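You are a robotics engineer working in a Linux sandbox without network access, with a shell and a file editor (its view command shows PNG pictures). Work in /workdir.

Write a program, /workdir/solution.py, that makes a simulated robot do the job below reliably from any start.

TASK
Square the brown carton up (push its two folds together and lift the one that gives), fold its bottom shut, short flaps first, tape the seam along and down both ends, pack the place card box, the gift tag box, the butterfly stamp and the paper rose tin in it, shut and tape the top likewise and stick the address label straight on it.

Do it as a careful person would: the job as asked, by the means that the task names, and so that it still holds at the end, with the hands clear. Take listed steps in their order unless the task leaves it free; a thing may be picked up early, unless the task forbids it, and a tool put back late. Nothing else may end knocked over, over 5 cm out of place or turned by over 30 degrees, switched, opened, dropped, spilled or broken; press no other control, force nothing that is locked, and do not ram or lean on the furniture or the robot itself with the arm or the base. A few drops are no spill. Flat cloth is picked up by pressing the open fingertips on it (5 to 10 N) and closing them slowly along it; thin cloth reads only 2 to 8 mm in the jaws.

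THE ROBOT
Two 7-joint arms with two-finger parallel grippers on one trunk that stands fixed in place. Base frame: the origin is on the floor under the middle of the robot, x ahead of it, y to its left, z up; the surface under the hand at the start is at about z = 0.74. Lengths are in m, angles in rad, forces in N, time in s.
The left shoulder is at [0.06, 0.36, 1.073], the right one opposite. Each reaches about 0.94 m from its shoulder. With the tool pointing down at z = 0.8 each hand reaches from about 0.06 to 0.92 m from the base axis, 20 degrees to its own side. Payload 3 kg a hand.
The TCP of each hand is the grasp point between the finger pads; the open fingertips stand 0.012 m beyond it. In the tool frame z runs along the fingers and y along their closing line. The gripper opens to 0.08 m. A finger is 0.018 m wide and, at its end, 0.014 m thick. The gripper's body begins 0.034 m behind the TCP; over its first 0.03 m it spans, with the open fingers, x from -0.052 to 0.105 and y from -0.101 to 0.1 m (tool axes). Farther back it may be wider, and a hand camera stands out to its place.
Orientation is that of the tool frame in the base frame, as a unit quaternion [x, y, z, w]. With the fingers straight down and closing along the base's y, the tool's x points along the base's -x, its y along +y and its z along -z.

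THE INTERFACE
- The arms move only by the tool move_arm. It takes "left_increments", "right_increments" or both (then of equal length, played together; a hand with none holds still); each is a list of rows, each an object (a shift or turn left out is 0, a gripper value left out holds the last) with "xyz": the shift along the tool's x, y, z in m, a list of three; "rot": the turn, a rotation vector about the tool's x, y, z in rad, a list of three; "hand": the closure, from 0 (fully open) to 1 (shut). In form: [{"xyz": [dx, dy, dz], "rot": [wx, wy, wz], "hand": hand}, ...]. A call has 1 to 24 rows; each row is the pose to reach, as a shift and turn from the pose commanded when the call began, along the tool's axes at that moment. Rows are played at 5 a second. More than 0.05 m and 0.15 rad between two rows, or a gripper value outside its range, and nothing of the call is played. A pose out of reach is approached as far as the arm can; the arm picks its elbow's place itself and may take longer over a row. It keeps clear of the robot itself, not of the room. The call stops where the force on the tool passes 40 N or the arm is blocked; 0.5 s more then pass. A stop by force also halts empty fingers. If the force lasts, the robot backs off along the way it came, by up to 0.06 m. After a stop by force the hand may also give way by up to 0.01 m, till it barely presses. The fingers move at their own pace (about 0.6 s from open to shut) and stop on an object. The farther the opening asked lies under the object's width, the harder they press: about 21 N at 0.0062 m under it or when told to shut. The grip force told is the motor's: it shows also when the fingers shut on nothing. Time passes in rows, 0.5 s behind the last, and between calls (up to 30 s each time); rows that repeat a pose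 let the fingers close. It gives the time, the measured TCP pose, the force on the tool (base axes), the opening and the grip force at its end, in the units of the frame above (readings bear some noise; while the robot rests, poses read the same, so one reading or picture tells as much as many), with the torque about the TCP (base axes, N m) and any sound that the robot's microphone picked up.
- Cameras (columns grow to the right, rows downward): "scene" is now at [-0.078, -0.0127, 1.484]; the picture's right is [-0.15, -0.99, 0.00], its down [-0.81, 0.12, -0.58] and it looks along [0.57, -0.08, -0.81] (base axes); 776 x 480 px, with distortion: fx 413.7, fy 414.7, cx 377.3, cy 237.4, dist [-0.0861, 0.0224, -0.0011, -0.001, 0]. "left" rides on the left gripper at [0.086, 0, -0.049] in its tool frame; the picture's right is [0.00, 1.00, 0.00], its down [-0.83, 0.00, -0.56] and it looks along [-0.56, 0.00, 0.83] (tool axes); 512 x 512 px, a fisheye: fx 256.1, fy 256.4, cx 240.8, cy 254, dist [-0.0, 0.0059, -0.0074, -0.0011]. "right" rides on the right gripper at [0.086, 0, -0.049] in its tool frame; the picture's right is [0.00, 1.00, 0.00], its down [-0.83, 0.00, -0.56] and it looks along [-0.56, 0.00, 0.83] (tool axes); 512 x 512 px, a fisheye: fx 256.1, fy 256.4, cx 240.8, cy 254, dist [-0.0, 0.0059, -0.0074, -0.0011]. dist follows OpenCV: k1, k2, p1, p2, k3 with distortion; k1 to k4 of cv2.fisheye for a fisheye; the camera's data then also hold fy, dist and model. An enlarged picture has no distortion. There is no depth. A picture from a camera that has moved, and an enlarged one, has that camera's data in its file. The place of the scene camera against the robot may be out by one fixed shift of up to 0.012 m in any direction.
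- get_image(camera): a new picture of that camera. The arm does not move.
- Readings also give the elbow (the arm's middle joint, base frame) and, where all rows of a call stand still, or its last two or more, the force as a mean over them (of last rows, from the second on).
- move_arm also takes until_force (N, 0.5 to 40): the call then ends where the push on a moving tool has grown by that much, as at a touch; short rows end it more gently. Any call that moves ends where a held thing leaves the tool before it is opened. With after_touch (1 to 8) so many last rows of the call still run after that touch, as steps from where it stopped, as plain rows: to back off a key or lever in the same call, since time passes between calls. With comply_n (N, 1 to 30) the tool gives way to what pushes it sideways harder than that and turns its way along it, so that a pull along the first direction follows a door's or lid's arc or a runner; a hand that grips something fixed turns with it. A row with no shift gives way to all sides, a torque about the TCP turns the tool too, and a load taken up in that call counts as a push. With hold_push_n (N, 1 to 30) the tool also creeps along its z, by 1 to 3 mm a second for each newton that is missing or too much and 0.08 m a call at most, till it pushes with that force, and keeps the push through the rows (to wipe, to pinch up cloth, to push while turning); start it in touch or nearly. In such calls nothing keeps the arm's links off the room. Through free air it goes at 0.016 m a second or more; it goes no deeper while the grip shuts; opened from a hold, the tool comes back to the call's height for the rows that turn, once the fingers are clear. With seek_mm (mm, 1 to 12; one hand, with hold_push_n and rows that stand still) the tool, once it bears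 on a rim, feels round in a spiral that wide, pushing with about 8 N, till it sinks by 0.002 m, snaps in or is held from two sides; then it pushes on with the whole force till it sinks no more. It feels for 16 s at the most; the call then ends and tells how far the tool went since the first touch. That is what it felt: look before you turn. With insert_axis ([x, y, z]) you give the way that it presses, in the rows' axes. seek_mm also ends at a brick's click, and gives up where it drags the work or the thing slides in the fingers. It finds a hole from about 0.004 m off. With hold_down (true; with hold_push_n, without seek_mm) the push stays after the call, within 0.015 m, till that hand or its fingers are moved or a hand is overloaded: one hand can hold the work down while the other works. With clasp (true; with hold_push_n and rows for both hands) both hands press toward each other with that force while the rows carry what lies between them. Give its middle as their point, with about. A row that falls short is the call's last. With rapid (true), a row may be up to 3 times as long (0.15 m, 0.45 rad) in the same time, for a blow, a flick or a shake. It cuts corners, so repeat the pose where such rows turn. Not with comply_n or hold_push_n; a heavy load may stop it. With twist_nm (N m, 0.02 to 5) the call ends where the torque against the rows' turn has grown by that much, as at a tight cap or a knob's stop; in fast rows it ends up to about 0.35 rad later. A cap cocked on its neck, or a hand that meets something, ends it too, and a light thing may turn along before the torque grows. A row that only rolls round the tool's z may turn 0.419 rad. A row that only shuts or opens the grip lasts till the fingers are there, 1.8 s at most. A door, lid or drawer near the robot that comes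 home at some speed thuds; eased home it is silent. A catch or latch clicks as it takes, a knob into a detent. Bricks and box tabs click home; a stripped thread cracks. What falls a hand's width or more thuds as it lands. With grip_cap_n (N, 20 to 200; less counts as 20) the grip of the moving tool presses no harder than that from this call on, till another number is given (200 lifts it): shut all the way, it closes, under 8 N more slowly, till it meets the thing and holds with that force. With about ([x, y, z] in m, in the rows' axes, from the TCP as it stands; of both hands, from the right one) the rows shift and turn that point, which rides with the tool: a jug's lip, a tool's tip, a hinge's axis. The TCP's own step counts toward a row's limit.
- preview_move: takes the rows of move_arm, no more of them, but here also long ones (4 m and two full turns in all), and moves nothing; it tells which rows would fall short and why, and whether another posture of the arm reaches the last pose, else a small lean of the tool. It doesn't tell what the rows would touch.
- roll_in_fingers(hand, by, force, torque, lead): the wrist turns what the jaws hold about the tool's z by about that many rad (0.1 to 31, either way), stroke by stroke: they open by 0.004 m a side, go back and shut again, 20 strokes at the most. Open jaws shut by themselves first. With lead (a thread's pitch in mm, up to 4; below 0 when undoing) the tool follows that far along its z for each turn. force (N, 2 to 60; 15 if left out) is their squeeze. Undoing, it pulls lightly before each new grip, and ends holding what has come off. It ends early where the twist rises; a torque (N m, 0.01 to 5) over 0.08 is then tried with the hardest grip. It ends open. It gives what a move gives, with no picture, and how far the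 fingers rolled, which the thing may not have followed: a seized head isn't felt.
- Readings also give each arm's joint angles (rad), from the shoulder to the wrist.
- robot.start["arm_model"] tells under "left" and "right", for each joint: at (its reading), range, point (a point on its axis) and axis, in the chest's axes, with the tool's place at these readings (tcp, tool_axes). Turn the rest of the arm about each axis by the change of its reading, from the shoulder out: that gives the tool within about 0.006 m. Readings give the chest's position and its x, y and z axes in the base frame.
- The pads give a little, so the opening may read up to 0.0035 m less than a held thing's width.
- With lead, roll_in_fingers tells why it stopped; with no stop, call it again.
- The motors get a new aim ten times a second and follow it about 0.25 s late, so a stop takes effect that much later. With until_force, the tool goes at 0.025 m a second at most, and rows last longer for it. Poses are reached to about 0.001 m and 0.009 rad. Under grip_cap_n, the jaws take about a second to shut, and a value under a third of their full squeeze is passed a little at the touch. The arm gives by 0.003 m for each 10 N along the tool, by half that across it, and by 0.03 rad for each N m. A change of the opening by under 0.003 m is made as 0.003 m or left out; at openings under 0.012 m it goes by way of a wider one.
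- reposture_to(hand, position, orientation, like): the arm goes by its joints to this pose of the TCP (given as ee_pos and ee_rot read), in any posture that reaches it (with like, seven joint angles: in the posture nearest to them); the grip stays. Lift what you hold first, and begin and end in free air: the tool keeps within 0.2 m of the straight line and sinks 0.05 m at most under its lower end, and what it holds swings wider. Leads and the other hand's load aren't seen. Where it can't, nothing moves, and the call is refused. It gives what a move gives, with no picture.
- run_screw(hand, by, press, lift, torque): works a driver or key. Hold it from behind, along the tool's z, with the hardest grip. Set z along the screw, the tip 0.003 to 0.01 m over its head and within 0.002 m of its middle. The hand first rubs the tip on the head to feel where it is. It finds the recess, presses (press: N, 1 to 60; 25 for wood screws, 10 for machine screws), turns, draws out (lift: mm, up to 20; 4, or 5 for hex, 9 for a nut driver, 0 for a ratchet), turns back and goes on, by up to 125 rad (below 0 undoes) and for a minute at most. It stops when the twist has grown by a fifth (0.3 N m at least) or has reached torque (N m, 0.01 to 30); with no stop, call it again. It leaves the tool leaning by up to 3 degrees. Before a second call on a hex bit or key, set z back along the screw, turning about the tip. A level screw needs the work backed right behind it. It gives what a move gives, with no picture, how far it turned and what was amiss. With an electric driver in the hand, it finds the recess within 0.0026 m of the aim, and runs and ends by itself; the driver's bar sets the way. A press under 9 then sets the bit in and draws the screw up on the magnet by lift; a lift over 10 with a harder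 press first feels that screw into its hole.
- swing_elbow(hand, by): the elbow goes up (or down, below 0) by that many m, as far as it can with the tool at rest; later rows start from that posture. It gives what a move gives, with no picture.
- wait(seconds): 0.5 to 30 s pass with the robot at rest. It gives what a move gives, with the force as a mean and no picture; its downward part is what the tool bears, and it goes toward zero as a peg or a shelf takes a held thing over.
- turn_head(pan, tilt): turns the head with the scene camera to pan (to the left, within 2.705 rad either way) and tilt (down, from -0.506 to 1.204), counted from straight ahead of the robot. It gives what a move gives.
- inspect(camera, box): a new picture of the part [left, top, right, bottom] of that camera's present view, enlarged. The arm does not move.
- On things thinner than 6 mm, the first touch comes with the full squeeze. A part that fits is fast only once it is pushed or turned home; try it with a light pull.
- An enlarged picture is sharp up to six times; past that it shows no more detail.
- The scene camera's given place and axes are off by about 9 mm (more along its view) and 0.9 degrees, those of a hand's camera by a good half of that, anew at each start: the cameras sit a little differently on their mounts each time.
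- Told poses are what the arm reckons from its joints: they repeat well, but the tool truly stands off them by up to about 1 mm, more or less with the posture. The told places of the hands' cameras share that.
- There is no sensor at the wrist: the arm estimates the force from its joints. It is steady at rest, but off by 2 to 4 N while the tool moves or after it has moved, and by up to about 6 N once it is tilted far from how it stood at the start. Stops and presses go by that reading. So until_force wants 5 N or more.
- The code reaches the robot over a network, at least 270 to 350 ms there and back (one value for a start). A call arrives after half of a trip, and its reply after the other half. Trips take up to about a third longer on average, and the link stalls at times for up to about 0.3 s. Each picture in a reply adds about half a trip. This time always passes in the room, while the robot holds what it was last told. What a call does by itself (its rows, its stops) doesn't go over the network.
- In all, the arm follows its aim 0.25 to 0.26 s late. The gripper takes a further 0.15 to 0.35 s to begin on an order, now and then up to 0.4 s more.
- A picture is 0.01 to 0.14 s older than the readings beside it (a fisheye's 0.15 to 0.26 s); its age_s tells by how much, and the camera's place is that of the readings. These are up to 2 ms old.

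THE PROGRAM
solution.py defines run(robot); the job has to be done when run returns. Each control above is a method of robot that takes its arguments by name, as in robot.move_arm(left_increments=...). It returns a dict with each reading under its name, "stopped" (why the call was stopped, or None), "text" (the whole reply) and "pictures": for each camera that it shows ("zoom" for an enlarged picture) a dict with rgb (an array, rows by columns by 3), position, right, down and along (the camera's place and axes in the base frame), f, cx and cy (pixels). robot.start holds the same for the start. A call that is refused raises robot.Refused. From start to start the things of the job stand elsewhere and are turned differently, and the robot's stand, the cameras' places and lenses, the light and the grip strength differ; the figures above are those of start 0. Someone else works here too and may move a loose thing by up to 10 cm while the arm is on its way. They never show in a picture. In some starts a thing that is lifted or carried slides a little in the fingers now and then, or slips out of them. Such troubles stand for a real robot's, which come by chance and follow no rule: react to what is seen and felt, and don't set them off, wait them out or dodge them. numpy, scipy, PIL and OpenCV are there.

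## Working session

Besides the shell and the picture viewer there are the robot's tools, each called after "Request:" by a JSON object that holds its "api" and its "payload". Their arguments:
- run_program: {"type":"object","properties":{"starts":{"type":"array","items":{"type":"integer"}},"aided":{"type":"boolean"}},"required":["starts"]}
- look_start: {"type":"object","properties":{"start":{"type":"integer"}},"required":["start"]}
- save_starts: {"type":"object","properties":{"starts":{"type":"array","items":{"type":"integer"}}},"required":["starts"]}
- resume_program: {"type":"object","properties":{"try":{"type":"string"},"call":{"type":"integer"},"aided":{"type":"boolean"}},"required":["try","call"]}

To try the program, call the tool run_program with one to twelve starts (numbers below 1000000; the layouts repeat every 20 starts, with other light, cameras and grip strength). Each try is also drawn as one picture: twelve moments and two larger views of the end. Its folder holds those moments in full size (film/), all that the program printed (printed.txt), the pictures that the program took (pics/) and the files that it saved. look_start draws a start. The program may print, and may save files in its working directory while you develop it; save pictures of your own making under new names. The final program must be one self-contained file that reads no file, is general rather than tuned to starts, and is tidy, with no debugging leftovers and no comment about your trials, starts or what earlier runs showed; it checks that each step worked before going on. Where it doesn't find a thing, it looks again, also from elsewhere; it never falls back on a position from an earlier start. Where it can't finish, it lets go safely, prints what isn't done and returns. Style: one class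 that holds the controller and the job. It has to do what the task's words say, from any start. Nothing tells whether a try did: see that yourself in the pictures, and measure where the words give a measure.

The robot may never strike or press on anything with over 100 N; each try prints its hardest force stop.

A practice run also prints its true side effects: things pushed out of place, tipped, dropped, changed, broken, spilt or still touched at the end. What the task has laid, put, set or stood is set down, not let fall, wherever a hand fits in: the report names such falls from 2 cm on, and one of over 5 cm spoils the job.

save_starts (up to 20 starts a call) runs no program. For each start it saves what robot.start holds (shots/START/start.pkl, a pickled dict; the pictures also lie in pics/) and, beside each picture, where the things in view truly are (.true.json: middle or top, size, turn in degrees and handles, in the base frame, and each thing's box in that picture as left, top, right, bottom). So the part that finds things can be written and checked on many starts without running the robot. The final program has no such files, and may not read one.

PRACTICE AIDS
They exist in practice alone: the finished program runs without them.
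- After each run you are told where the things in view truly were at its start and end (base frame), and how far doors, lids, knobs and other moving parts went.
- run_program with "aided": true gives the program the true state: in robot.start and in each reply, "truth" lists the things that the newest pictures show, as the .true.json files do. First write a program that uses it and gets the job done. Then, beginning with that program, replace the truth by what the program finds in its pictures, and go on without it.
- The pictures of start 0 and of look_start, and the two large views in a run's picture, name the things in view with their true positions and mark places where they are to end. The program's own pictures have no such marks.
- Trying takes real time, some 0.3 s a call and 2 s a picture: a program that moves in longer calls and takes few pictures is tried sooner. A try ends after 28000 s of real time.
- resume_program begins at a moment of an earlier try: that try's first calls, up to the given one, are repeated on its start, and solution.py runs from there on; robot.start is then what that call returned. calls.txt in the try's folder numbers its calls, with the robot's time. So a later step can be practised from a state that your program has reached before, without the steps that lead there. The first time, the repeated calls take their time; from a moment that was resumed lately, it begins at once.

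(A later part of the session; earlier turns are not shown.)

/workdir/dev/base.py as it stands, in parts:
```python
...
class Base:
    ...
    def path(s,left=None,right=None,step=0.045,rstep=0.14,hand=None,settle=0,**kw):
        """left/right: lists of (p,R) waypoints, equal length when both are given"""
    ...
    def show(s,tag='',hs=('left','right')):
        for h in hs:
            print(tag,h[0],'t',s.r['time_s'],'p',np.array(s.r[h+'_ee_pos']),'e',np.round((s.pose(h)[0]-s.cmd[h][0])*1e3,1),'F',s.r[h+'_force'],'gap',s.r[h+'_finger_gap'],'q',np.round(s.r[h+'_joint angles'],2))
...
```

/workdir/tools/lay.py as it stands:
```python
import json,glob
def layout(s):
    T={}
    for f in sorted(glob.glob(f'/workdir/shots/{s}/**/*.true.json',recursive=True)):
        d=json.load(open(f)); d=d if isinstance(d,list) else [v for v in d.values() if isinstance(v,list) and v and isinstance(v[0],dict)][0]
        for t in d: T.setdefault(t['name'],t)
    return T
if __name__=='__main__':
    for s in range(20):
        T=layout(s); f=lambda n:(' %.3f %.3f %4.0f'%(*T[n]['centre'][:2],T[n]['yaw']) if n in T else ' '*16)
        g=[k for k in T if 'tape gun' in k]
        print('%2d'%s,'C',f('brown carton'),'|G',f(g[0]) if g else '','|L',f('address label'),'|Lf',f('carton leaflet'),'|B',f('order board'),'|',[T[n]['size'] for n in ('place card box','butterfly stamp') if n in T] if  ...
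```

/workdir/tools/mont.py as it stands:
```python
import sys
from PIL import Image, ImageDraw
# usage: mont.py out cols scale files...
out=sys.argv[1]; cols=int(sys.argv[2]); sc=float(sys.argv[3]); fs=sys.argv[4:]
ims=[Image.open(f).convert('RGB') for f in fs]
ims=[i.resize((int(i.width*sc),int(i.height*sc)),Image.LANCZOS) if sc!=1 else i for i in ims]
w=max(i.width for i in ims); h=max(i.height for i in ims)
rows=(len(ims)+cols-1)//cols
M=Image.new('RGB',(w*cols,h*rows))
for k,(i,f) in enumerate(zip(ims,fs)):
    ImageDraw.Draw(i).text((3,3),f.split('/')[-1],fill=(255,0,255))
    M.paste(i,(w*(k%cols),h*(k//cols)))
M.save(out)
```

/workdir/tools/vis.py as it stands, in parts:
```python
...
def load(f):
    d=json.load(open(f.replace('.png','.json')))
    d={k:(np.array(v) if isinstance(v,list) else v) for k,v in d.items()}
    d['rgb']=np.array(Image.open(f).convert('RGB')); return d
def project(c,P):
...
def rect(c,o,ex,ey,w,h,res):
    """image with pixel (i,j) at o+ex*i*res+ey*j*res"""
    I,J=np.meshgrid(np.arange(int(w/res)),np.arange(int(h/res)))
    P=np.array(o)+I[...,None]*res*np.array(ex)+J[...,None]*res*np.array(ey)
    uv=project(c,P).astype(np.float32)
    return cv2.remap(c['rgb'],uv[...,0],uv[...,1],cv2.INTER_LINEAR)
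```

View /tmp/m.png

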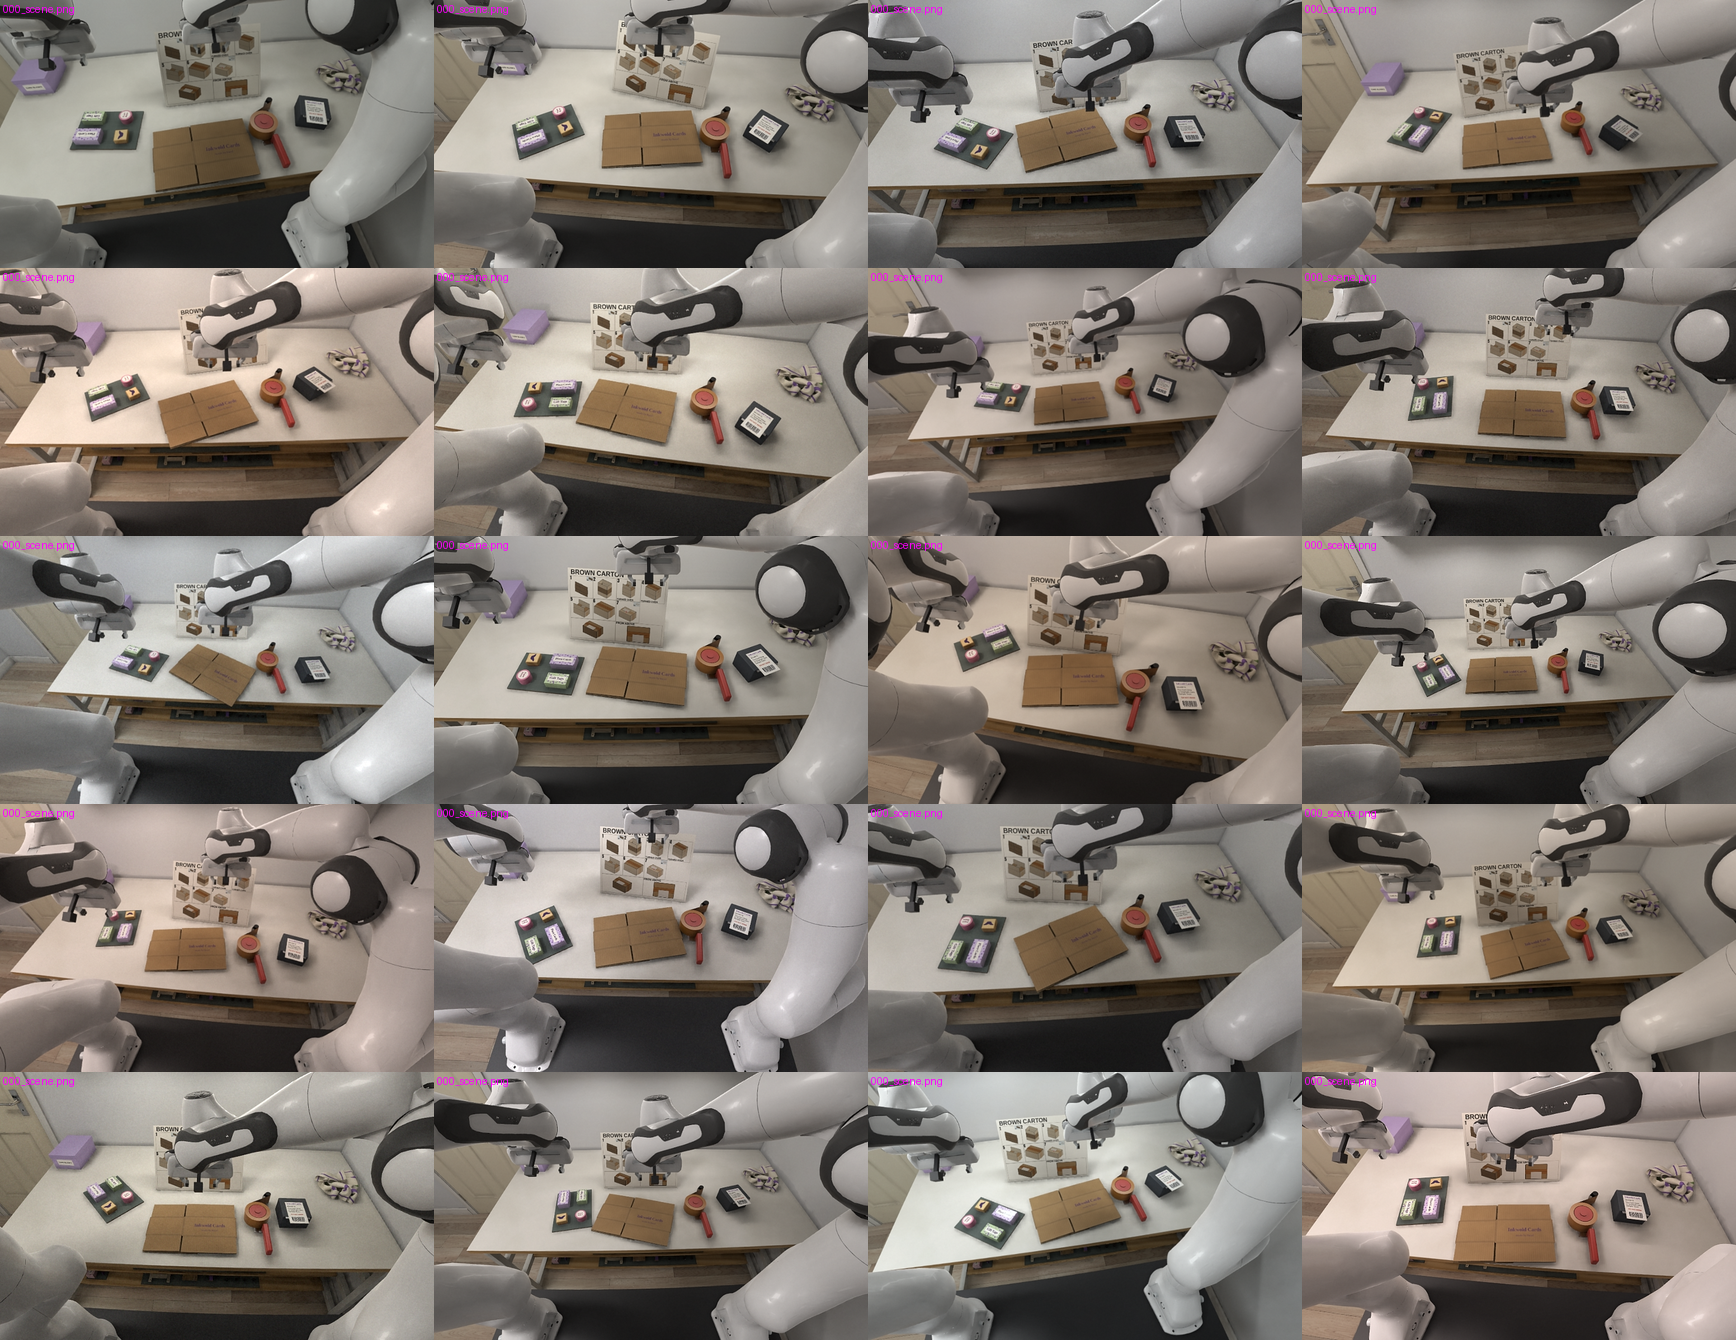

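```bash
cd /workdir; cat > tools/v1.py <<'EOF'
import sys; sys.path.insert(0,'/workdir/tools')
import numpy as np, cv2
from vis import *; from lay import layout
tiles=[]
for s in (0,3,8,13):
    c=load(f'/workdir/shots/{s}/pics/000_scene.png')
    im=rect(c,(0.95,0.7,0.76),(0,-1,0),(-1,0,0),1.4,0.8,0.002).astype(np.float32)
    g=im.sum(2); k=(g>np.percentile(g,60))&(g<np.percentile(g,90)); w=np.median(im[k],0); print(s,w)
    tiles.append(np.clip(im/w*220,0,255).astype(np.uint8))
Image.fromarray(np.vstack([np.hstack(tiles[:2]),np.hstack(tiles[2:])])).save('/tmp/m.png')
ims=[Image.open(f'/workdir/shots/{s}/pics/000_{h}.png').crop((110,250,380,400)).resize((675,375),Image.LANCZOS) for s,h in ((0,'left'),(3,'right'),(8,'left'),(13,'right'))]
Image.fromarray(np.vstack([np.hstack(ims[:2]),np.hstack(ims[2:])])).save('/tmp/m2.png')
EOF
python3 tools/v1.py; cat shots/0/pics/000_left.json; python3 -c "
import pickle; d=pickle.load(open('shots/0/start.pkl','rb')); print(d.keys()); print({k:(v if k!='rgb' else 0) for k,v in d['pictures']['left'].items()})"
```

```text
0 [174. 173. 163.]
3 [170. 163. 154.]
8 [199. 198. 192.]
13 [200. 192. 187.]
{"position": [0.4414, 0.3131, 1.1197], "right": [-0.0006, 1.0, -0.0008], "down": [0.8264, 0.0009, 0.5631], "along": [0.5631, -0.0003, -0.8264], "f": 256.1, "cx": 240.8, "cy": 254.0, "fy": 256.4, "dist": [-0.0, 0.0059, -0.0074, -0.0011], "model": "fisheye", "age_s": 0.186}dict_keys(['stopped', 'text', 'time_s', 'left_ee_pos', 'left_ee_rot', 'left_force', 'left_ft_torque', 'left_finger_gap', 'left_gripper_force', 'left_joint angles', 'left_elbow', 'right_ee_pos', 'right_ee_rot', 'right_force', 'right_ft_torque', 'right_finger_gap', 'right_gripper_force', 'right_joint angles', 'right_elbow', 'chest position', 'chest axes', 'head pan, tilt', 'pictures',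 'arm_model'])
{'position': array([0.4414, 0.3131, 1.1197]), 'right': array([-6.e-04,  1.e+00, -8.e-04]), 'down': array([0.8264, 0.0009, 0.5631]), 'along': array([ 5.631e-01, -3.000e-04, -8.264e-01]), 'f': 256.1, 'cx': 240.8, 'cy': 254.0, 'fy': 256.4, 'dist': array([-0.    ,  0.0059, -0.0074, -0.0011]), 'model': 'fisheye', 'age_s': 0.186, 'rgb': 0}
```

View /tmp/m.png

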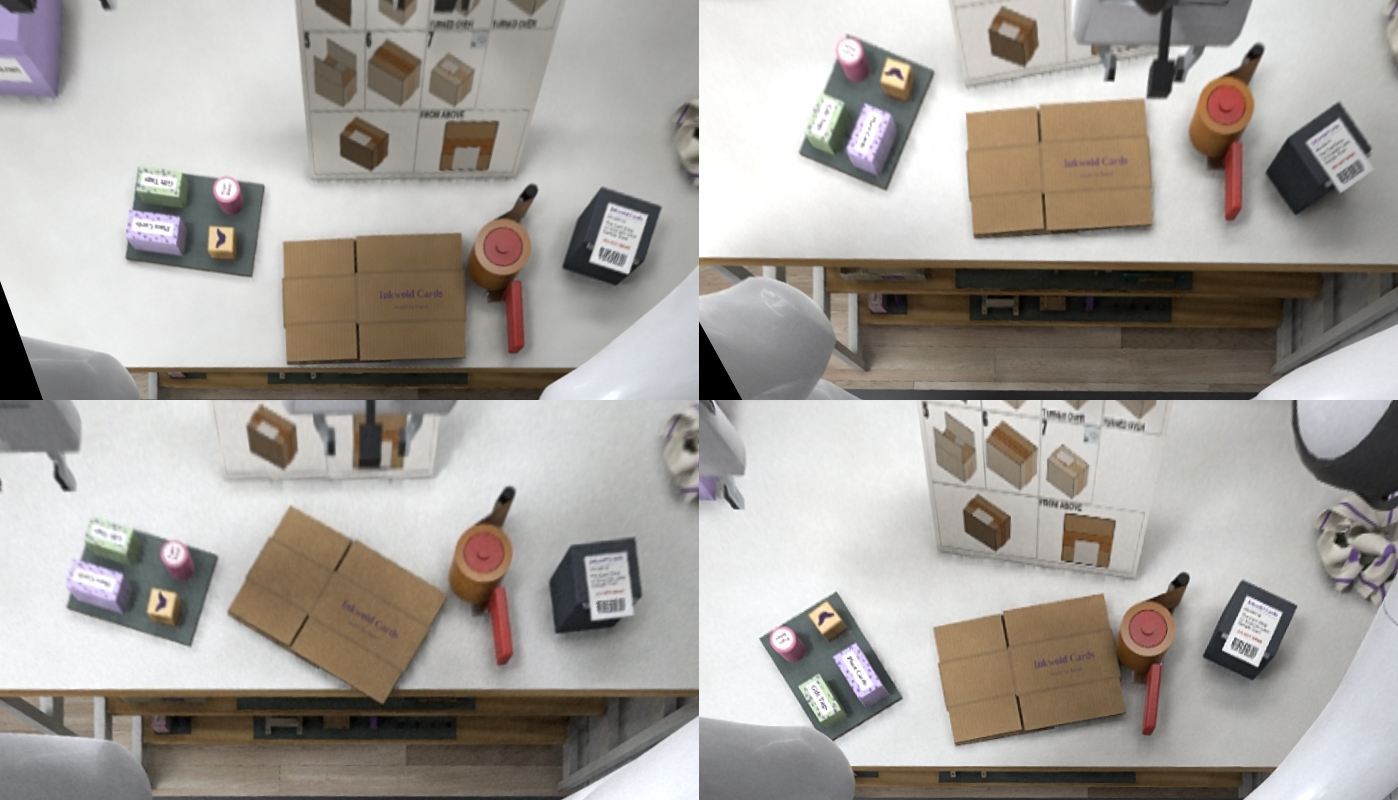

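View /tmp/m2.png

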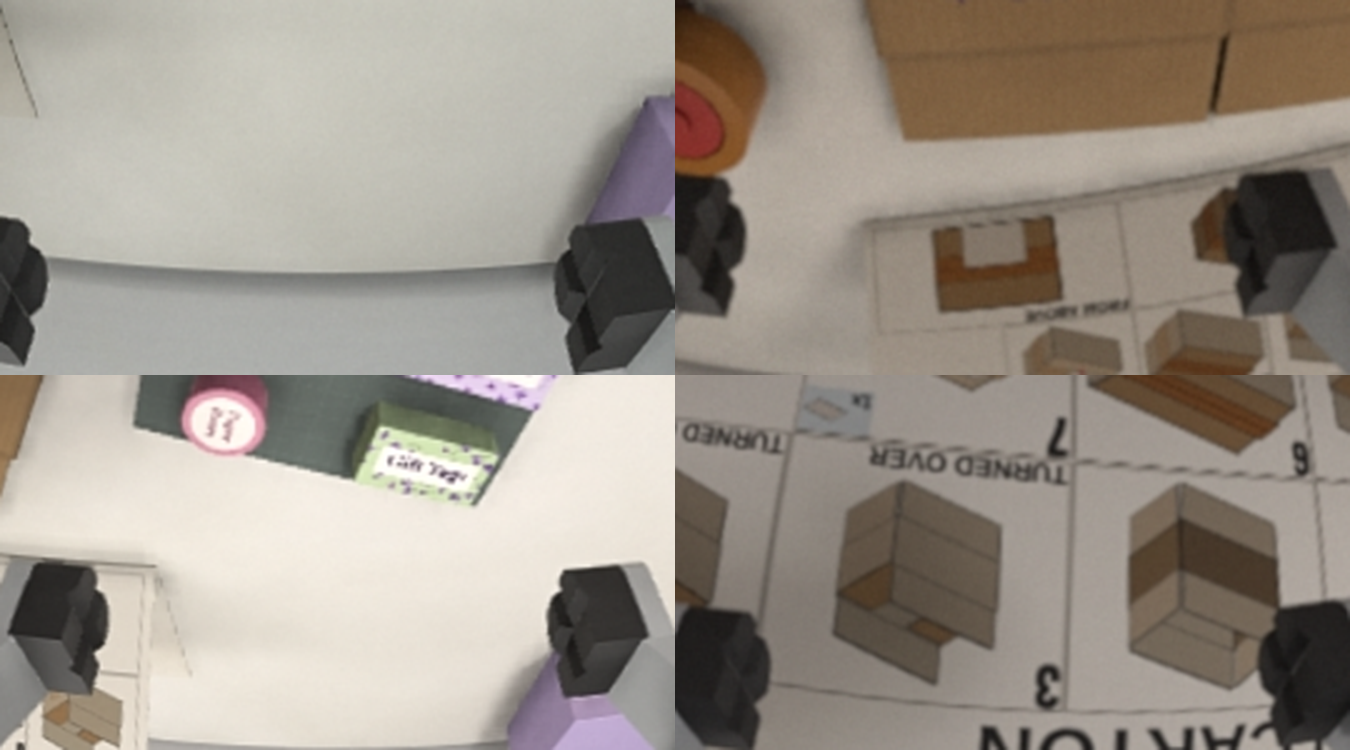

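```bash
cd /workdir; cat > tools/v2.py <<'EOF'
import sys; sys.path.insert(0,'/workdir/tools')
import numpy as np, cv2
from vis import *; from lay import layout
np.set_printoptions(precision=2,suppress=True)
T=layout(7)
for n,t in T.items():
    if 'carton' in n or 'gun' in n or 'board' in n: print(n,{k:v for k,v in t.items() if k in('centre','size','pivot','handles')})
# mean rectified pictures of each thing, from all cameras
def white(c):
    im=rect(c,(0.8,0.6,0.74),(0,-1,0),(-1,0,0),1.2,0.45,0.01).astype(np.float32).reshape(-1,3)
    g=im.sum(1); g0=g[g>0]; k=(g>np.percentile(g0,60))&(g<np.percentile(g0,90)); return np.median(im[k],0)
rows=[]
for name,z,W in (('place card box',.778,.16),('gift tag box',.774,.16),('butterfly stamp',.772,.16),('paper rose tin',.778,.16)):
    row=[]
    for s in range(20):
        t=layout(s).get(name)
        if not t or len(row)==10: continue
        for cam in ('left','scene') if len(row)<7 else ('scene',):
            c=load(f'/workdir/shots/{s}/pics/000_{cam}.png'); uv=project(c,np.array(t['centre']))
            if cam=='left' and not (60<uv[0]<450 and 60<uv[1]<300): continue
            a=np.radians(t['yaw']); ex=np.array([np.cos(a),np.sin(a),0]); ey=np.array([np.sin(a),-np.cos(a),0]); o=np.array([*t['centre'][:2],z])-ex*W/2-ey*W/2
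            row.append(np.clip(rect(c,o,ex,ey,W,W,0.001)/white(c)*220,0,255).astype(np.uint8)); break
    rows.append(np.hstack(row))
Image.fromarray(np.vstack(rows)).save('/tmp/m.png')
EOF
python3 tools/v2.py
```

```text
brown carton {'centre': [0.51, 0.07, 0.742], 'size': [0.22, 0.101, 0.004]}
brown carton inside {'size': [0.208, 0.138]}
carton leaflet {'centre': [0.83, -0.02, 0.873], 'size': [0.42, 0.193, 0.265]}
brown carton back top flap {'centre': [0.599, -0.08, 0.751], 'handles': [[0.629, -0.08, 0.751]], 'pivot': [0.561, -0.08, 0.751]}
brown carton back wall {'centre': [0.51, -0.08, 0.751], 'pivot': [0.51, -0.19, 0.749]}
red parcel tape gun {'centre': [0.53, -0.29, 0.769], 'size': [0.307, 0.125, 0.058], 'handles': [[0.436, -0.307, 0.769]]}
order board {'centre': [0.575, 0.426, 0.743], 'size': [0.19, 0.26, 0.006]}
brown carton front top flap {'centre': [0.599, 0.07, 0.742], 'handles': [[0.629, 0.07, 0.742]], 'pivot': [0.561, 0.07, 0.742]}
brown carton back bottom flap {'centre': [0.421, -0.08, 0.751], 'handles': [[0.391, -0.116, 0.751]], 'pivot': [0.459, -0.08, 0.751]}
brown carton left top flap {'centre': [0.595, 0.105, 0.748], 'handles': [[0.625, 0.105, 0.748]], 'pivot': [0.557, 0.105, 0.748]}
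brown carton left bottom flap {'centre': [0.425, 0.105, 0.748], 'handles': [[0.395, 0.081, 0.749]], 'pivot': [0.463, 0.105, 0.748]}
```

View /tmp/m.png

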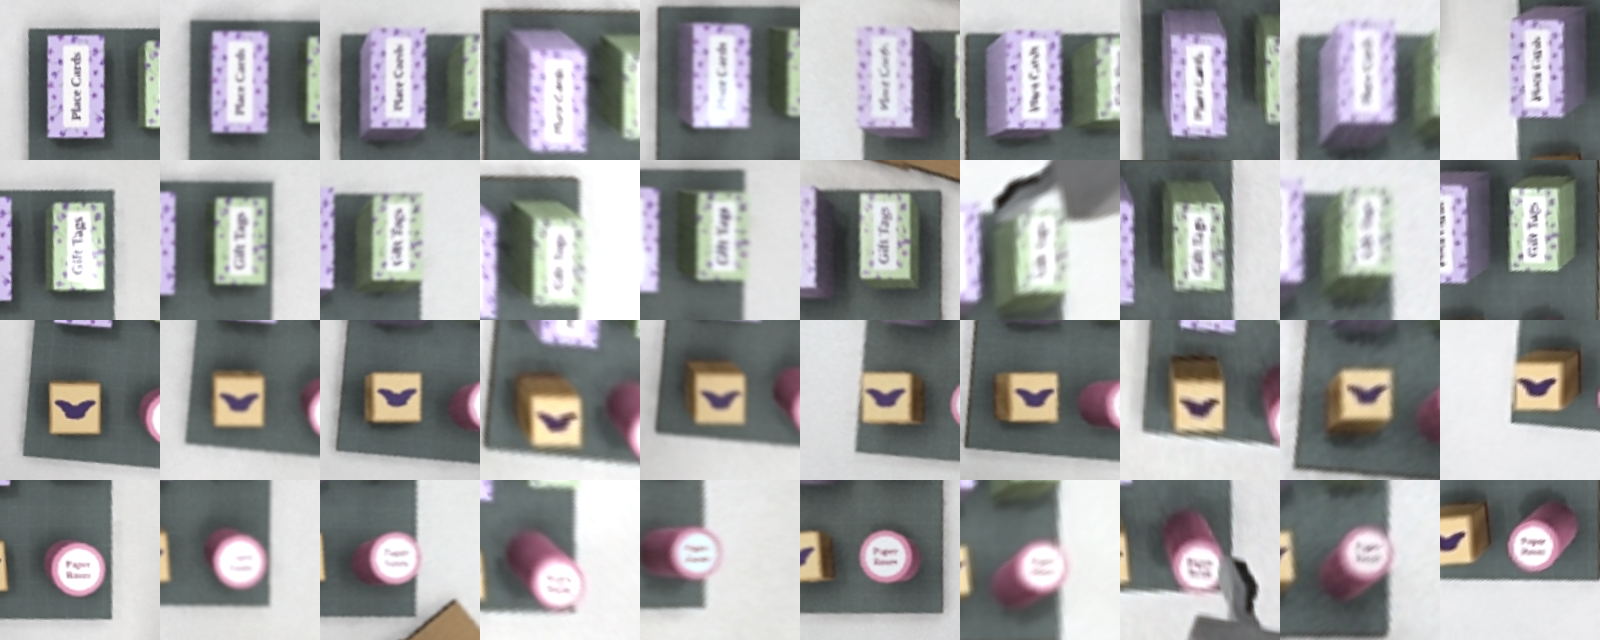

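```bash
cd /workdir; cat > tools/v3.py <<'EOF'
import sys; sys.path.insert(0,'/workdir/tools')
import numpy as np, cv2
from vis import *; from lay import layout
out=[]
for lean in (16,22):
  acc=[]
  for s in range(20):
    t=layout(s).get('carton leaflet')
    if not t: continue
    c=load(f'/workdir/shots/{s}/pics/000_scene.png')
    a=np.radians(t['yaw']); ex=np.array([np.cos(a),np.sin(a),0]); back=np.array([-np.sin(a),np.cos(a),0]); l=np.radians(lean); up=back*np.sin(l)+np.array([0,0,1])*np.cos(l)
    foot=np.array([*t['centre'][:2],0.74])-back*0.0965
    acc.append(rect(c,foot-ex*0.25+up*0.32,ex,-up,0.5,0.36,0.001))
  out.append(np.median(acc,0).astype(np.uint8))
acc=[]
for s in range(20):
    T=layout(s); t=T.get('red parcel tape gun')
    if not t: continue
    for cam in ('scene',):
        c=load(f'/workdir/shots/{s}/pics/000_{cam}.png'); a=np.radians(t['yaw']); A=np.array([np.cos(a),np.sin(a),0]); B=np.array([-np.sin(a),np.cos(a),0])
        acc.append(rect(c,np.array([*t['centre'][:2],0.794])+A*0.18+B*0.1,-B,-A,0.2,0.36,0.001))
out.append(np.median(acc,0).astype(np.uint8))
im=cv2.resize(np.hstack(out),None,fx=1.4,fy=1.4); Image.fromarray(im).save('/tmp/m.png')
EOF
python3 tools/v3.py; python3 tools/mont.py /tmp/m2.png 3 0.8 runs/003_start0/pics/*zoom.png
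```

```text
(no output)
```

View /tmp/m.png

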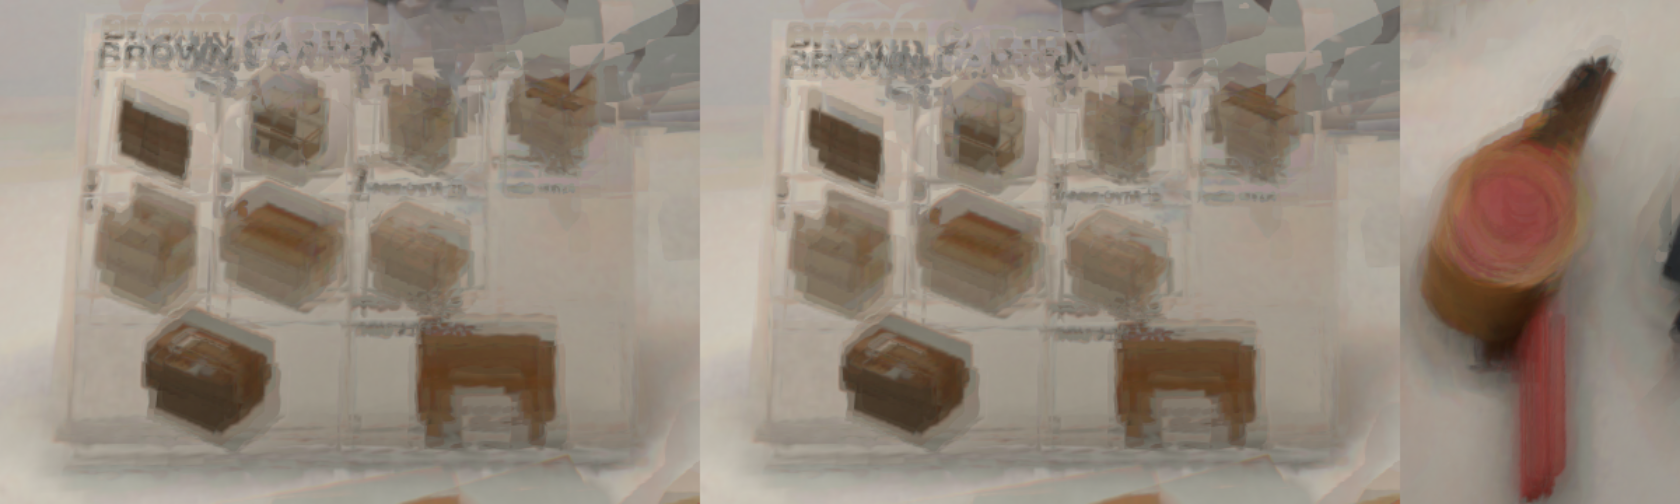

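View /tmp/m2.png

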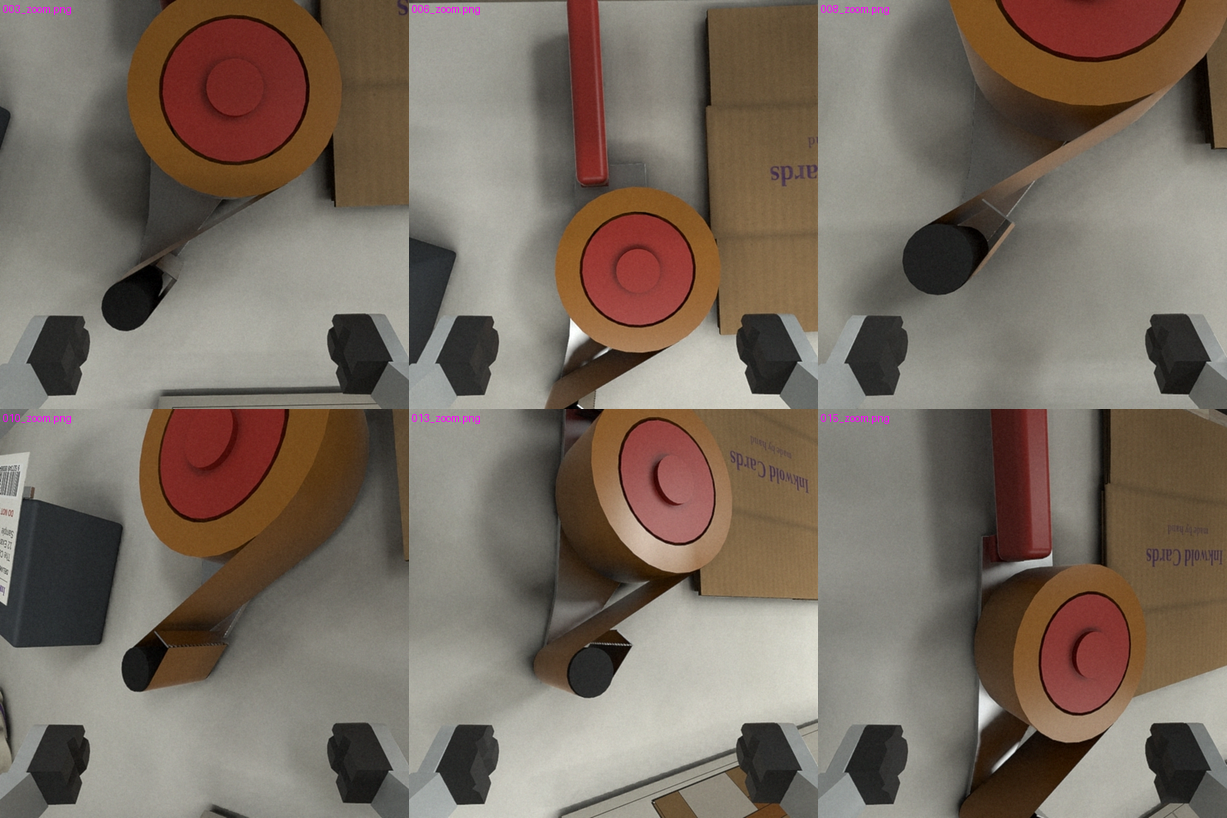

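```bash
mkdir -p /workdir/src; cd /workdir; cat > src/00_head.py <<'EOF'
"""Squares up, tapes, packs and labels a carton with two arms.

Lengths are in m and angles in degrees (joint angles in rad). A hand's pose is (position, Rotation);
a thing's place is (x, y, z, yaw), with z the level that it stands on.
"""
import cv2
import numpy as np
from scipy.ndimage import map_coordinates
from scipy.spatial.transform import Rotation

X, Y, Z = np.eye(3)
SIDE = {'left': 1, 'right': -1}
TABLE = 0.74


def unit(v):
    return np.asarray(v, float) / np.linalg.norm(v)


def heading(yaw):
    return np.array([np.cos(np.radians(yaw)), np.sin(np.radians(yaw)), 0.0])


def turn(axis, angle):
    return Rotation.from_rotvec(unit(axis) * np.radians(angle))


def frame(z, x):
    """The tool frame with its fingers along z and its camera toward x."""
    z = unit(z)
    x = unit(x - z * (x @ z))
    return Rotation.from_matrix(np.c_[x, np.cross(z, x), z])


def edge(start, end, z, drop=0.0, count=8):
    """Outline rows (point, outward normal, height of the face below) of an edge with the thing on its left."""
    (x0, y0), (x1, y1) = start, end
    normal = unit([y1 - y0, x0 - x1, 0])
    return np.array([[x0 + (x1 - x0) * t, y0 + (y1 - y0) * t, z, *normal, drop]
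                     for t in (np.arange(count) + 1) / (count + 1)])


def block(x0, x1, y0, y1, z, drop=0.0, count=8):
    corners = [(x0, y0), (x1, y0), (x1, y1), (x0, y1)]
    return np.vstack([edge(corners[i - 1], corners[i], z, drop, count) for i in range(4)])


def disc(x, y, radius, z, drop=0.0, count=24):
    normals = [heading(360 * k / count) for k in range(count)]
    return np.array([[x + radius * n[0], y + radius * n[1], z, *n, drop] for n in normals])


def leaning(outline, angle):
    """An outline drawn on a sheet that rises along x at that angle."""
    rise = turn(Y, -angle)
    return np.c_[rise.apply(outline[:, :3]), rise.apply(outline[:, 3:6]), outline[:, 6]]


# What is looked for: its colour and its outline in its own frame.
LOOKS = {
    'flat carton': ('brown', np.vstack([
        edge((-0.26, -0.127), (0.11, -0.127), 0.011, 0.011, 14), edge((0.11, 0.127), (-0.26, 0.127), 0.011, 0.011, 14),
        edge((0.111, -0.05), (0.111, 0.05), 0.008, 0.008, 10), edge((-0.261, 0.05), (-0.261, -0.05), 0.012, 0.008, 10)])),
    'gun': ('red', np.vstack([
        disc(0.1335, 0.026, 0.035, 0.054), edge((-0.055, -0.011), (0.07, -0.011), 0.04, 0.022),
        edge((0.07, 0.011), (-0.055, 0.011), 0.04, 0.022)])),
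    'label': ('light', np.vstack([
        edge((-0.025, -0.038), (0.057, -0.038), 0.075), edge((0.057, -0.038), (0.057, 0.038), 0.075),
        edge((0.057, 0.038), (-0.025, 0.038), 0.075)])),
    'feeder': ('dark', block(-0.033, 0.085, -0.06, 0.06, 0.075, 0.075)),
    'board': ('dark', block(-0.095, 0.095, -0.13, 0.13, 0.006, 0.006)),
    'table edge': ('light', edge((0, 0.4), (0, -0.4), 0, count=40)),
    'leaflet': ('brown', leaning(np.vstack([
        disc(0.049, 0.104, 0.04, 0, count=12), block(0.006, 0.079, -0.146, -0.049, 0, count=3)]
        + [disc(0.138, y, 0.036, 0, count=10) for y in (0.15, 0.05, -0.05)]), 67)),
    'place card box': ('purple', block(-0.05, 0.05, -0.0275, 0.0275, 0.032, 0.032)),
    'gift tag box': ('green', block(-0.0425, 0.0425, -0.025, 0.025, 0.028, 0.028)),
    'butterfly stamp': ('brown', block(-0.025, 0.025, -0.025, 0.025, 0.026, 0.022)),
    'paper rose tin': ('pink', disc(0, 0, 0.026, 0.032, 0.032)),
}
# Hue (degrees from red toward yellow) and the saturation from which a pixel counts fully.
HUES = {'brown': (31, 0.35), 'red': (0, 0.45), 'purple': (-94, 0.13), 'green': (90, 0.16), 'pink': (-24, 0.25)}


EOF
cat > src/20_see.py <<'EOF'
    # ------------------------------------------------------------------ seeing

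    @staticmethod
    def project(picture, points):
        """Columns and rows at which points of the base frame show."""
        rays = points - picture['position']
        x, y, z = (rays @ picture[axis] for axis in ('right', 'down', 'along'))
        k = picture.get('dist')
        if picture.get('model') == 'fisheye':
            r = np.hypot(x, y) + 1e-9
            t = np.arctan2(r, z)
            t2 = t * t
            gain = t * (1 + t2 * (k[0] + t2 * (k[1] + t2 * (k[2] + t2 * k[3])))) / r
            x, y = x * gain, y * gain
        else:
            x, y = x / np.maximum(z, 1e-3), y / np.maximum(z, 1e-3)
            if k is not None:
                r2 = np.minimum(x * x + y * y, 2.0)
                gain = 1 + r2 * (k[0] + r2 * (k[1] + r2 * k[4]))
                x, y = (x * gain + 2 * k[2] * x * y + k[3] * (r2 + 2 * x * x),
                        y * gain + k[2] * (r2 + 2 * y * y) + 2 * k[3] * x * y)
        return picture['cx'] + picture['f'] * x, picture['cy'] + picture.get('fy', picture['f']) * y

    def sample(self, picture, image, points):
        columns, rows = self.project(picture, points)
        return map_coordinates(image, [rows, columns], order=1, mode='nearest')

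    def white_of(self, picture):
        """The colour that the table has in this picture."""
        grid = np.array([[x, y, TABLE] for x in np.arange(0.35, 0.85, 0.01) for y in np.arange(-0.7, 0.7, 0.01)])
        columns, rows = np.round(self.project(picture, grid)).astype(int)
        height, width = picture['rgb'].shape[:2]
        seen = (columns >= 0) & (columns < width) & (rows >= 0) & (rows < height)
        pixels = picture['rgb'][rows[seen], columns[seen]].astype(np.float32)
        pixels = pixels[(pixels.max(1) < 252) & (pixels.min(1) > 0.72 * pixels.max(1))]
        return np.median(pixels[pixels.sum(1) >= np.median(pixels.sum(1))], axis=0)

    @staticmethod
    def layer(picture, colour):
        """An image that rises by about 1 across the border of a patch of that colour."""
        rgb = cv2.GaussianBlur(picture['rgb'].astype(np.float32), (0, 0), 0.7) / picture['white']
        value = rgb.mean(2)
        if colour in ('light', 'dark'):
            light = np.log(value + 0.25) / 0.6
            return light if colour == 'light' else -light
        hue, saturation = HUES[colour]
        red, green, blue = np.moveaxis(rgb, 2, 0)
        chroma = (red - (green + blue) / 2 + 0.866j * (green - blue)) * np.exp(-1j * np.radians(hue)) / (value + 0.1)
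        return np.clip((chroma.real - 1.6 * np.abs(chroma.imag)) / saturation, 0, 1)

    def fit(self, picture, look, place, span, step=0.008):
        """Moves an outline within span of a place, in ever finer steps, to where it borders its colour best.

        Returns that place and the share of the outline that the picture bears out."""
        colour, outline = look
        image = self.layer(picture, colour)
        place, span = np.array(place, float), np.array(span, float)
        radius = np.hypot(outline[:, 0], outline[:, 1]).max()
        pixel = np.linalg.norm(place[:3] + outline[:, :3].mean(0) - picture['position']) / picture['f']

        def scores(places, depth):
            spin = np.exp(1j * np.radians(places[:, 3:]))
            points = (outline[:, 0] + 1j * outline[:, 1]) * spin + places[:, :1] + 1j * places[:, 1:2]
            normals = (outline[:, 3] + 1j * outline[:, 4]) * spin
            facing = ((complex(*picture['position'][:2]) - points) / normals).real > 0
            points = np.dstack([points.real, points.imag, outline[:, 2] - facing * outline[:, 6] + places[:, 2:3]])
            normals = depth * np.dstack([normals.real, normals.imag, outline[:, 5] + 0 * normals.real])
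            rise = self.sample(picture, image, points - normals) - self.sample(picture, image, points + normals)
            return np.clip(rise, -1, 1).mean(1)

        while step > 0.0002:
            steps = np.array([step, step, step, np.degrees(step / radius)])
            axes = [np.arange(-n, n + 1) * s for n, s in zip(np.ceil(span / steps - 1e-6), steps)]
            places = place + np.stack(np.meshgrid(*axes), -1).reshape(-1, 4)
            batches = np.array_split(places, len(places) // 4000 + 1)
            place = places[np.argmax(np.concatenate([scores(batch, max(0.8 * step, pixel)) for batch in batches]))]
            span, step = np.where(span > 0, 1.5 * steps, 0), step / 2
        return place, scores(place[None], max(0.003, 2 * pixel))[0]

EOF
cat > tools/v4.py <<'EOF'
import sys,pickle,time; sys.path.insert(0,'/workdir/tools')
from lay import layout
exec(open('/workdir/src/00_head.py').read()+'class J:\n'+open('/workdir/src/20_see.py').read())
np.set_printoptions(precision=1,suppress=True,linewidth=200)
j=J()
def tru(T,n):
    m={'flat carton':'brown carton','gun':'red parcel tape gun','label':'address label','feeder':'address label','board':'order board','leaflet':'carton leaflet'}.get(n,n)
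    if m not in T: return None
    t=T[m]; c=np.array(t['centre']); y=t['yaw']
    if n=='flat carton': y+=180
    if n=='gun': c=np.array(t['handles'][0])
    if n in('label','feeder','leaflet') or 'box' in n: y+=90
    if n=='leaflet': c=c-heading(y)*0.0965
    return np.r_[c[:2],0,y]
if __name__=='__main__':
  for s in range(20):
    p=pickle.load(open(f'/workdir/shots/{s}/start.pkl','rb'))['pictures']['scene']; p['white']=j.white_of(p); T=layout(s); R={}; t0=time.time()
    R['flat carton']=j.fit(p,LOOKS['flat carton'],[0.5,0.1,TABLE,90],[0.25,0.3,0,45],0.02); c=R['flat carton'][0]
    R['gun']=j.fit(p,LOOKS['gun'],[c[0]-0.05,c[1]-0.38,TABLE,0],[0.2,0.2,0,35],0.012)
    R['feeder']=j.fit(p,LOOKS['feeder'],[c[0],c[1]-0.56,TABLE,0],[0.2,0.22,0,45],0.014)
    R['label']=j.fit(p,LOOKS['label'],R['feeder'][0],[0.02,0.02,0,15],0.006)
    R['board']=j.fit(p,LOOKS['board'],[c[0]+0.07,c[1]+0.33,TABLE,0],[0.2,0.2,0,90],0.018)
    R['leaflet']=j.fit(p,LOOKS['leaflet'],[c[0]+0.22,c[1]-0.05,TABLE,0],[0.15,0.2,0,25],0.015)
    for n in ('place card box','gift tag box','butterfly stamp','paper rose tin'): R[n]=j.fit(p,LOOKS[n],[*R['board'][0][:2],TABLE+0.006,0],[0.2,0.2,0,{'b':45,'pa':0}.get(n[0] if n[0]=='b' else n[:2],90)],0.007)
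    e=j.fit(p,LOOKS['table edge'],[c[0]-0.17,c[1]-0.07,TABLE,0],[0.15,0,0,15],0.012)
    out=''
    for n,(q,sc) in R.items():
        t=tru(T,n); per=90 if 'stamp' in n else 180
        out+=' %s %.2f '%(n[:3],sc)+('%3.0f %3.0f %2.0f'%(*(q-t)[:2]*1e3,(q[3]-t[3]+per/2)%per-per/2 if 'tin' not in n else 0) if t is not None else ' '*10)
    print('%2d'%s,out,'E %.2f %.3f %.0f'%(e[1],c[0]-e[0][0],e[0][3]),'%.0fs'%(time.time()-t0))
EOF
python3 tools/v4.py
```

```text
 0  fla 0.61  -3  12 -1 gun 0.72 -11  13 -0 fee 0.72 -11  17  0 lab 1.00  -6  14  0 boa 0.64  -6  12  0 lea 0.37  -0  11 -0 pla 0.85  -5  12  1 gif 0.43  -3  12  0 but 0.77  -8  13  2 pap 0.72  -5  13  0 E 0.70 0.139 -0 2s
 1  fla 0.59  11   1  2 gun 0.68   9   2  1 fee 0.73  14   2  1 lab 1.00  19   0  1 boa 0.77   6  -3  1 lea 0.41  22  -1  1 pla 0.89   6  -4  0 gif 0.36   6  -2 -1 but 0.70   5  -2  2 pap 0.73   7   0  0 E 0.99 0.201 1 2s
 2  fla 0.40  -3  10  1 gun 0.77 -15  19  1 fee 0.59 -17  28 -0 lab 1.00 -11  23  0 boa 0.62  -7   7 -0 lea 0.10            pla 0.82  -7   6  1 gif 0.37  -7   7 -1 but 0.74  -9   6  1 pap 0.71  -8   7  0 E 1.00 0.196 0 2s
 3  fla 0.64  16 -10  0 gun 0.63   1  -9 -1 fee 0.68   9  28 90 lab 0.63  13  17 89 boa 0.76            lea 0.22            pla 0.88  20  -8 -1 gif 0.45  21  -6 -2 but 0.69  17 -10 -0 pap 0.64  24  -9  0 E 0.98 0.180 -1 2s
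 4  fla 0.52 -10  -0  2 gun 0.67  -8  -0  1 fee 0.66  -7   3  1 lab 1.00  -1   2  2 boa 0.66            lea 0.12            pla 0.89 -18  -5  1 gif 0.32 -19  -7 -1 but 0.67 -19  -5  5 pap 0.59 -20  -4  0 E 0.85 0.128 1 2s
 5  fla 0.48  -6   4 -0 gun 0.77 -21   7 -0 fee 0.73 -19 -23 -90 lab 0.70 -14 -16 90 boa 0.74  -6  -4 -1 lea 0.31            pla 0.70  -6  -3 -1 gif 0.58  -3  -4  0 but 0.68  -6  -6 -2 pap 0.78  -2  -3  0 E 0.87 0.217 -1 2s
 6  fla 0.59   8  -5  1 gun 0.66   1  -0  0 fee 0.72   5   1  1 lab 1.00  12  -3  0 boa 0.55            lea 0.39            pla 0.79   2 -10  2 gif 0.36   4 -10  1 but 0.72   2  -8  1 pap 0.64   5  -6  0 E 0.95 0.164 0 2s
 7  fla 0.64   4   0  0 gun 0.74  -6   3  0 fee 0.63  -8  10 -1 lab 1.00  -2   6 -1 boa 0.81   6   1  0 lea 0.45  10  -3 -0 pla 0.85   7   1 -0 gif 0.41   8   3  2 but 0.65   5   1 -1 pap 0.61  10   3  0 E 0.99 0.182 -0 2s
 8  fla 0.66            gun 0.66            fee 0.80   7  -9  0 lab 1.00  12 -10 -0 boa 0.68   8   5 -0 lea 0.29            pla 0.82  11   9  1 gif 0.40  13   8 -1 but 0.74   7   5  1 pap 0.65  11   6  0 E 0.84 0.206 0 2s
 9  fla 0.38 -10   3  0 gun 0.78            fee 0.58 -28  17 -1 lab 1.00 -21  13  0 boa 0.56 -13 -15 -0 lea 0.38 -20  -7  3 pla 0.68 -15 -10  1 gif 0.49 -12  -7  1 but 0.67 -18 -13 -1 pap 0.78 -13 -11  0 E 0.99 0.211 -0 2s
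10  fla 0.37   6   4  1 gun 0.84            fee 0.57 -12  34  1 lab 1.00  -5  29  1 boa 0.55   2  -3  0 lea 0.30   0  11 -2 pla 0.68  -4   0 -1 gif 0.47  -1   1  1 but 0.65  -3  -6  4 pap 0.73   1  -1  0 E 0.82 0.209 -0 2s
11  fla 0.54  -7  10 -0 gun 0.75 -18  18  1 fee 0.76 -20  27 -0 lab 1.00 -14  22 -0 boa 0.79  -8  10 -1 lea 0.37            pla 0.84  -7  10  0 gif 0.38  -5  10  1 but 0.67  -9   9  0 pap 0.64  -5  11  0 E 0.99 0.206 -0 2s
12  fla 0.73            gun 0.75   1   3 -0 fee 0.76   1   5 -0 lab 1.00   6   3  0 boa 0.71            lea 0.47  14   1  0 pla 0.85   6   8  0 gif 0.44   5  11 -0 but 0.61   4   8  0 pap 0.54   8  10  0 E 0.85 0.209 0 2s
13  fla 0.37  -3   3  1 gun 0.80 -16  17  0 fee 0.68 -17  32 -5 lab 1.00 -15  24 -0 boa 0.73  -5  -1 -1 lea 0.38 -14   8  1 pla 0.81  -5   1 -1 gif 0.37  -2   1 -1 but 0.64 -11  -2 -3 pap 0.73  -6  -2  0 E 0.96 0.187 -0 2s
14  fla 0.42  -2   3 -0 gun 0.74            fee 0.57 -14  20  1 lab 1.00  -7  17  2 boa 0.62  -9  -1  0 lea 0.35            pla 0.80 -11  -3 -0 gif 0.40  -9  -4 -1 but 0.72 -15  -1  0 pap 0.75 -13  -1  0 E 0.91 0.139 1 2s
15  fla 0.65  -8 -13  1 gun 0.64 -18 -12 -0 fee 0.75 -13 -14 -0 lab 1.00  -8 -14 -0 boa 0.75 -14 -19 -1 lea 0.40  -5 -16  1 pla 0.89 -14 -16 -1 gif 0.49 -14 -14  0 but 0.65 -16 -17  1 pap 0.68 -15 -19  0 E 0.97 0.163 0 2s
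16  fla 0.45  -4   9  2 gun 0.78 -10  17  2 fee 0.59 -12  27  1 lab 1.00  -6  23  1 boa 0.77            lea 0.17            pla 0.84 -12  12  2 gif 0.48 -13  12  1 but 0.75 -13   9  0 pap 0.67 -12  12  0 E 0.98 0.181 1 2s
17  fla 0.58            gun 0.76 -25  27  1 fee 0.63 -30  36 -0 lab 1.00 -23  31 -0 boa 0.72 -18  23  0 lea 0.27            pla 0.82 -17  25  0 gif 0.40 -16  23 -3 but 0.74 -19  23 -1 pap 0.65 -17  24  0 E 0.97 0.201 -0 2s
18  fla 0.53 -12  -2  1 gun 0.74 -15   1  1 fee 0.69 -12  -1 -0 lab 1.00  -8   1  1 boa 0.65 -17  -6  0 lea 0.42 -14  -6  2 pla 0.68 -18  -7  1 gif 0.49 -15  -6  1 but 0.66 -22 -10  0 pap 0.74 -19 -10  0 E 0.98 0.174 1 2s
19  fla 0.61 -21   5  3 gun 0.74            fee 0.69 -15  11  1 lab 1.00 -10   9  1 boa 0.77 -19   2 -0 lea 0.33            pla 0.84 -19   3 -1 gif 0.47 -19   5  1 but 0.67 -23   3  0 pap 0.68 -20   3  0 E 0.63 0.119 1 2s
```

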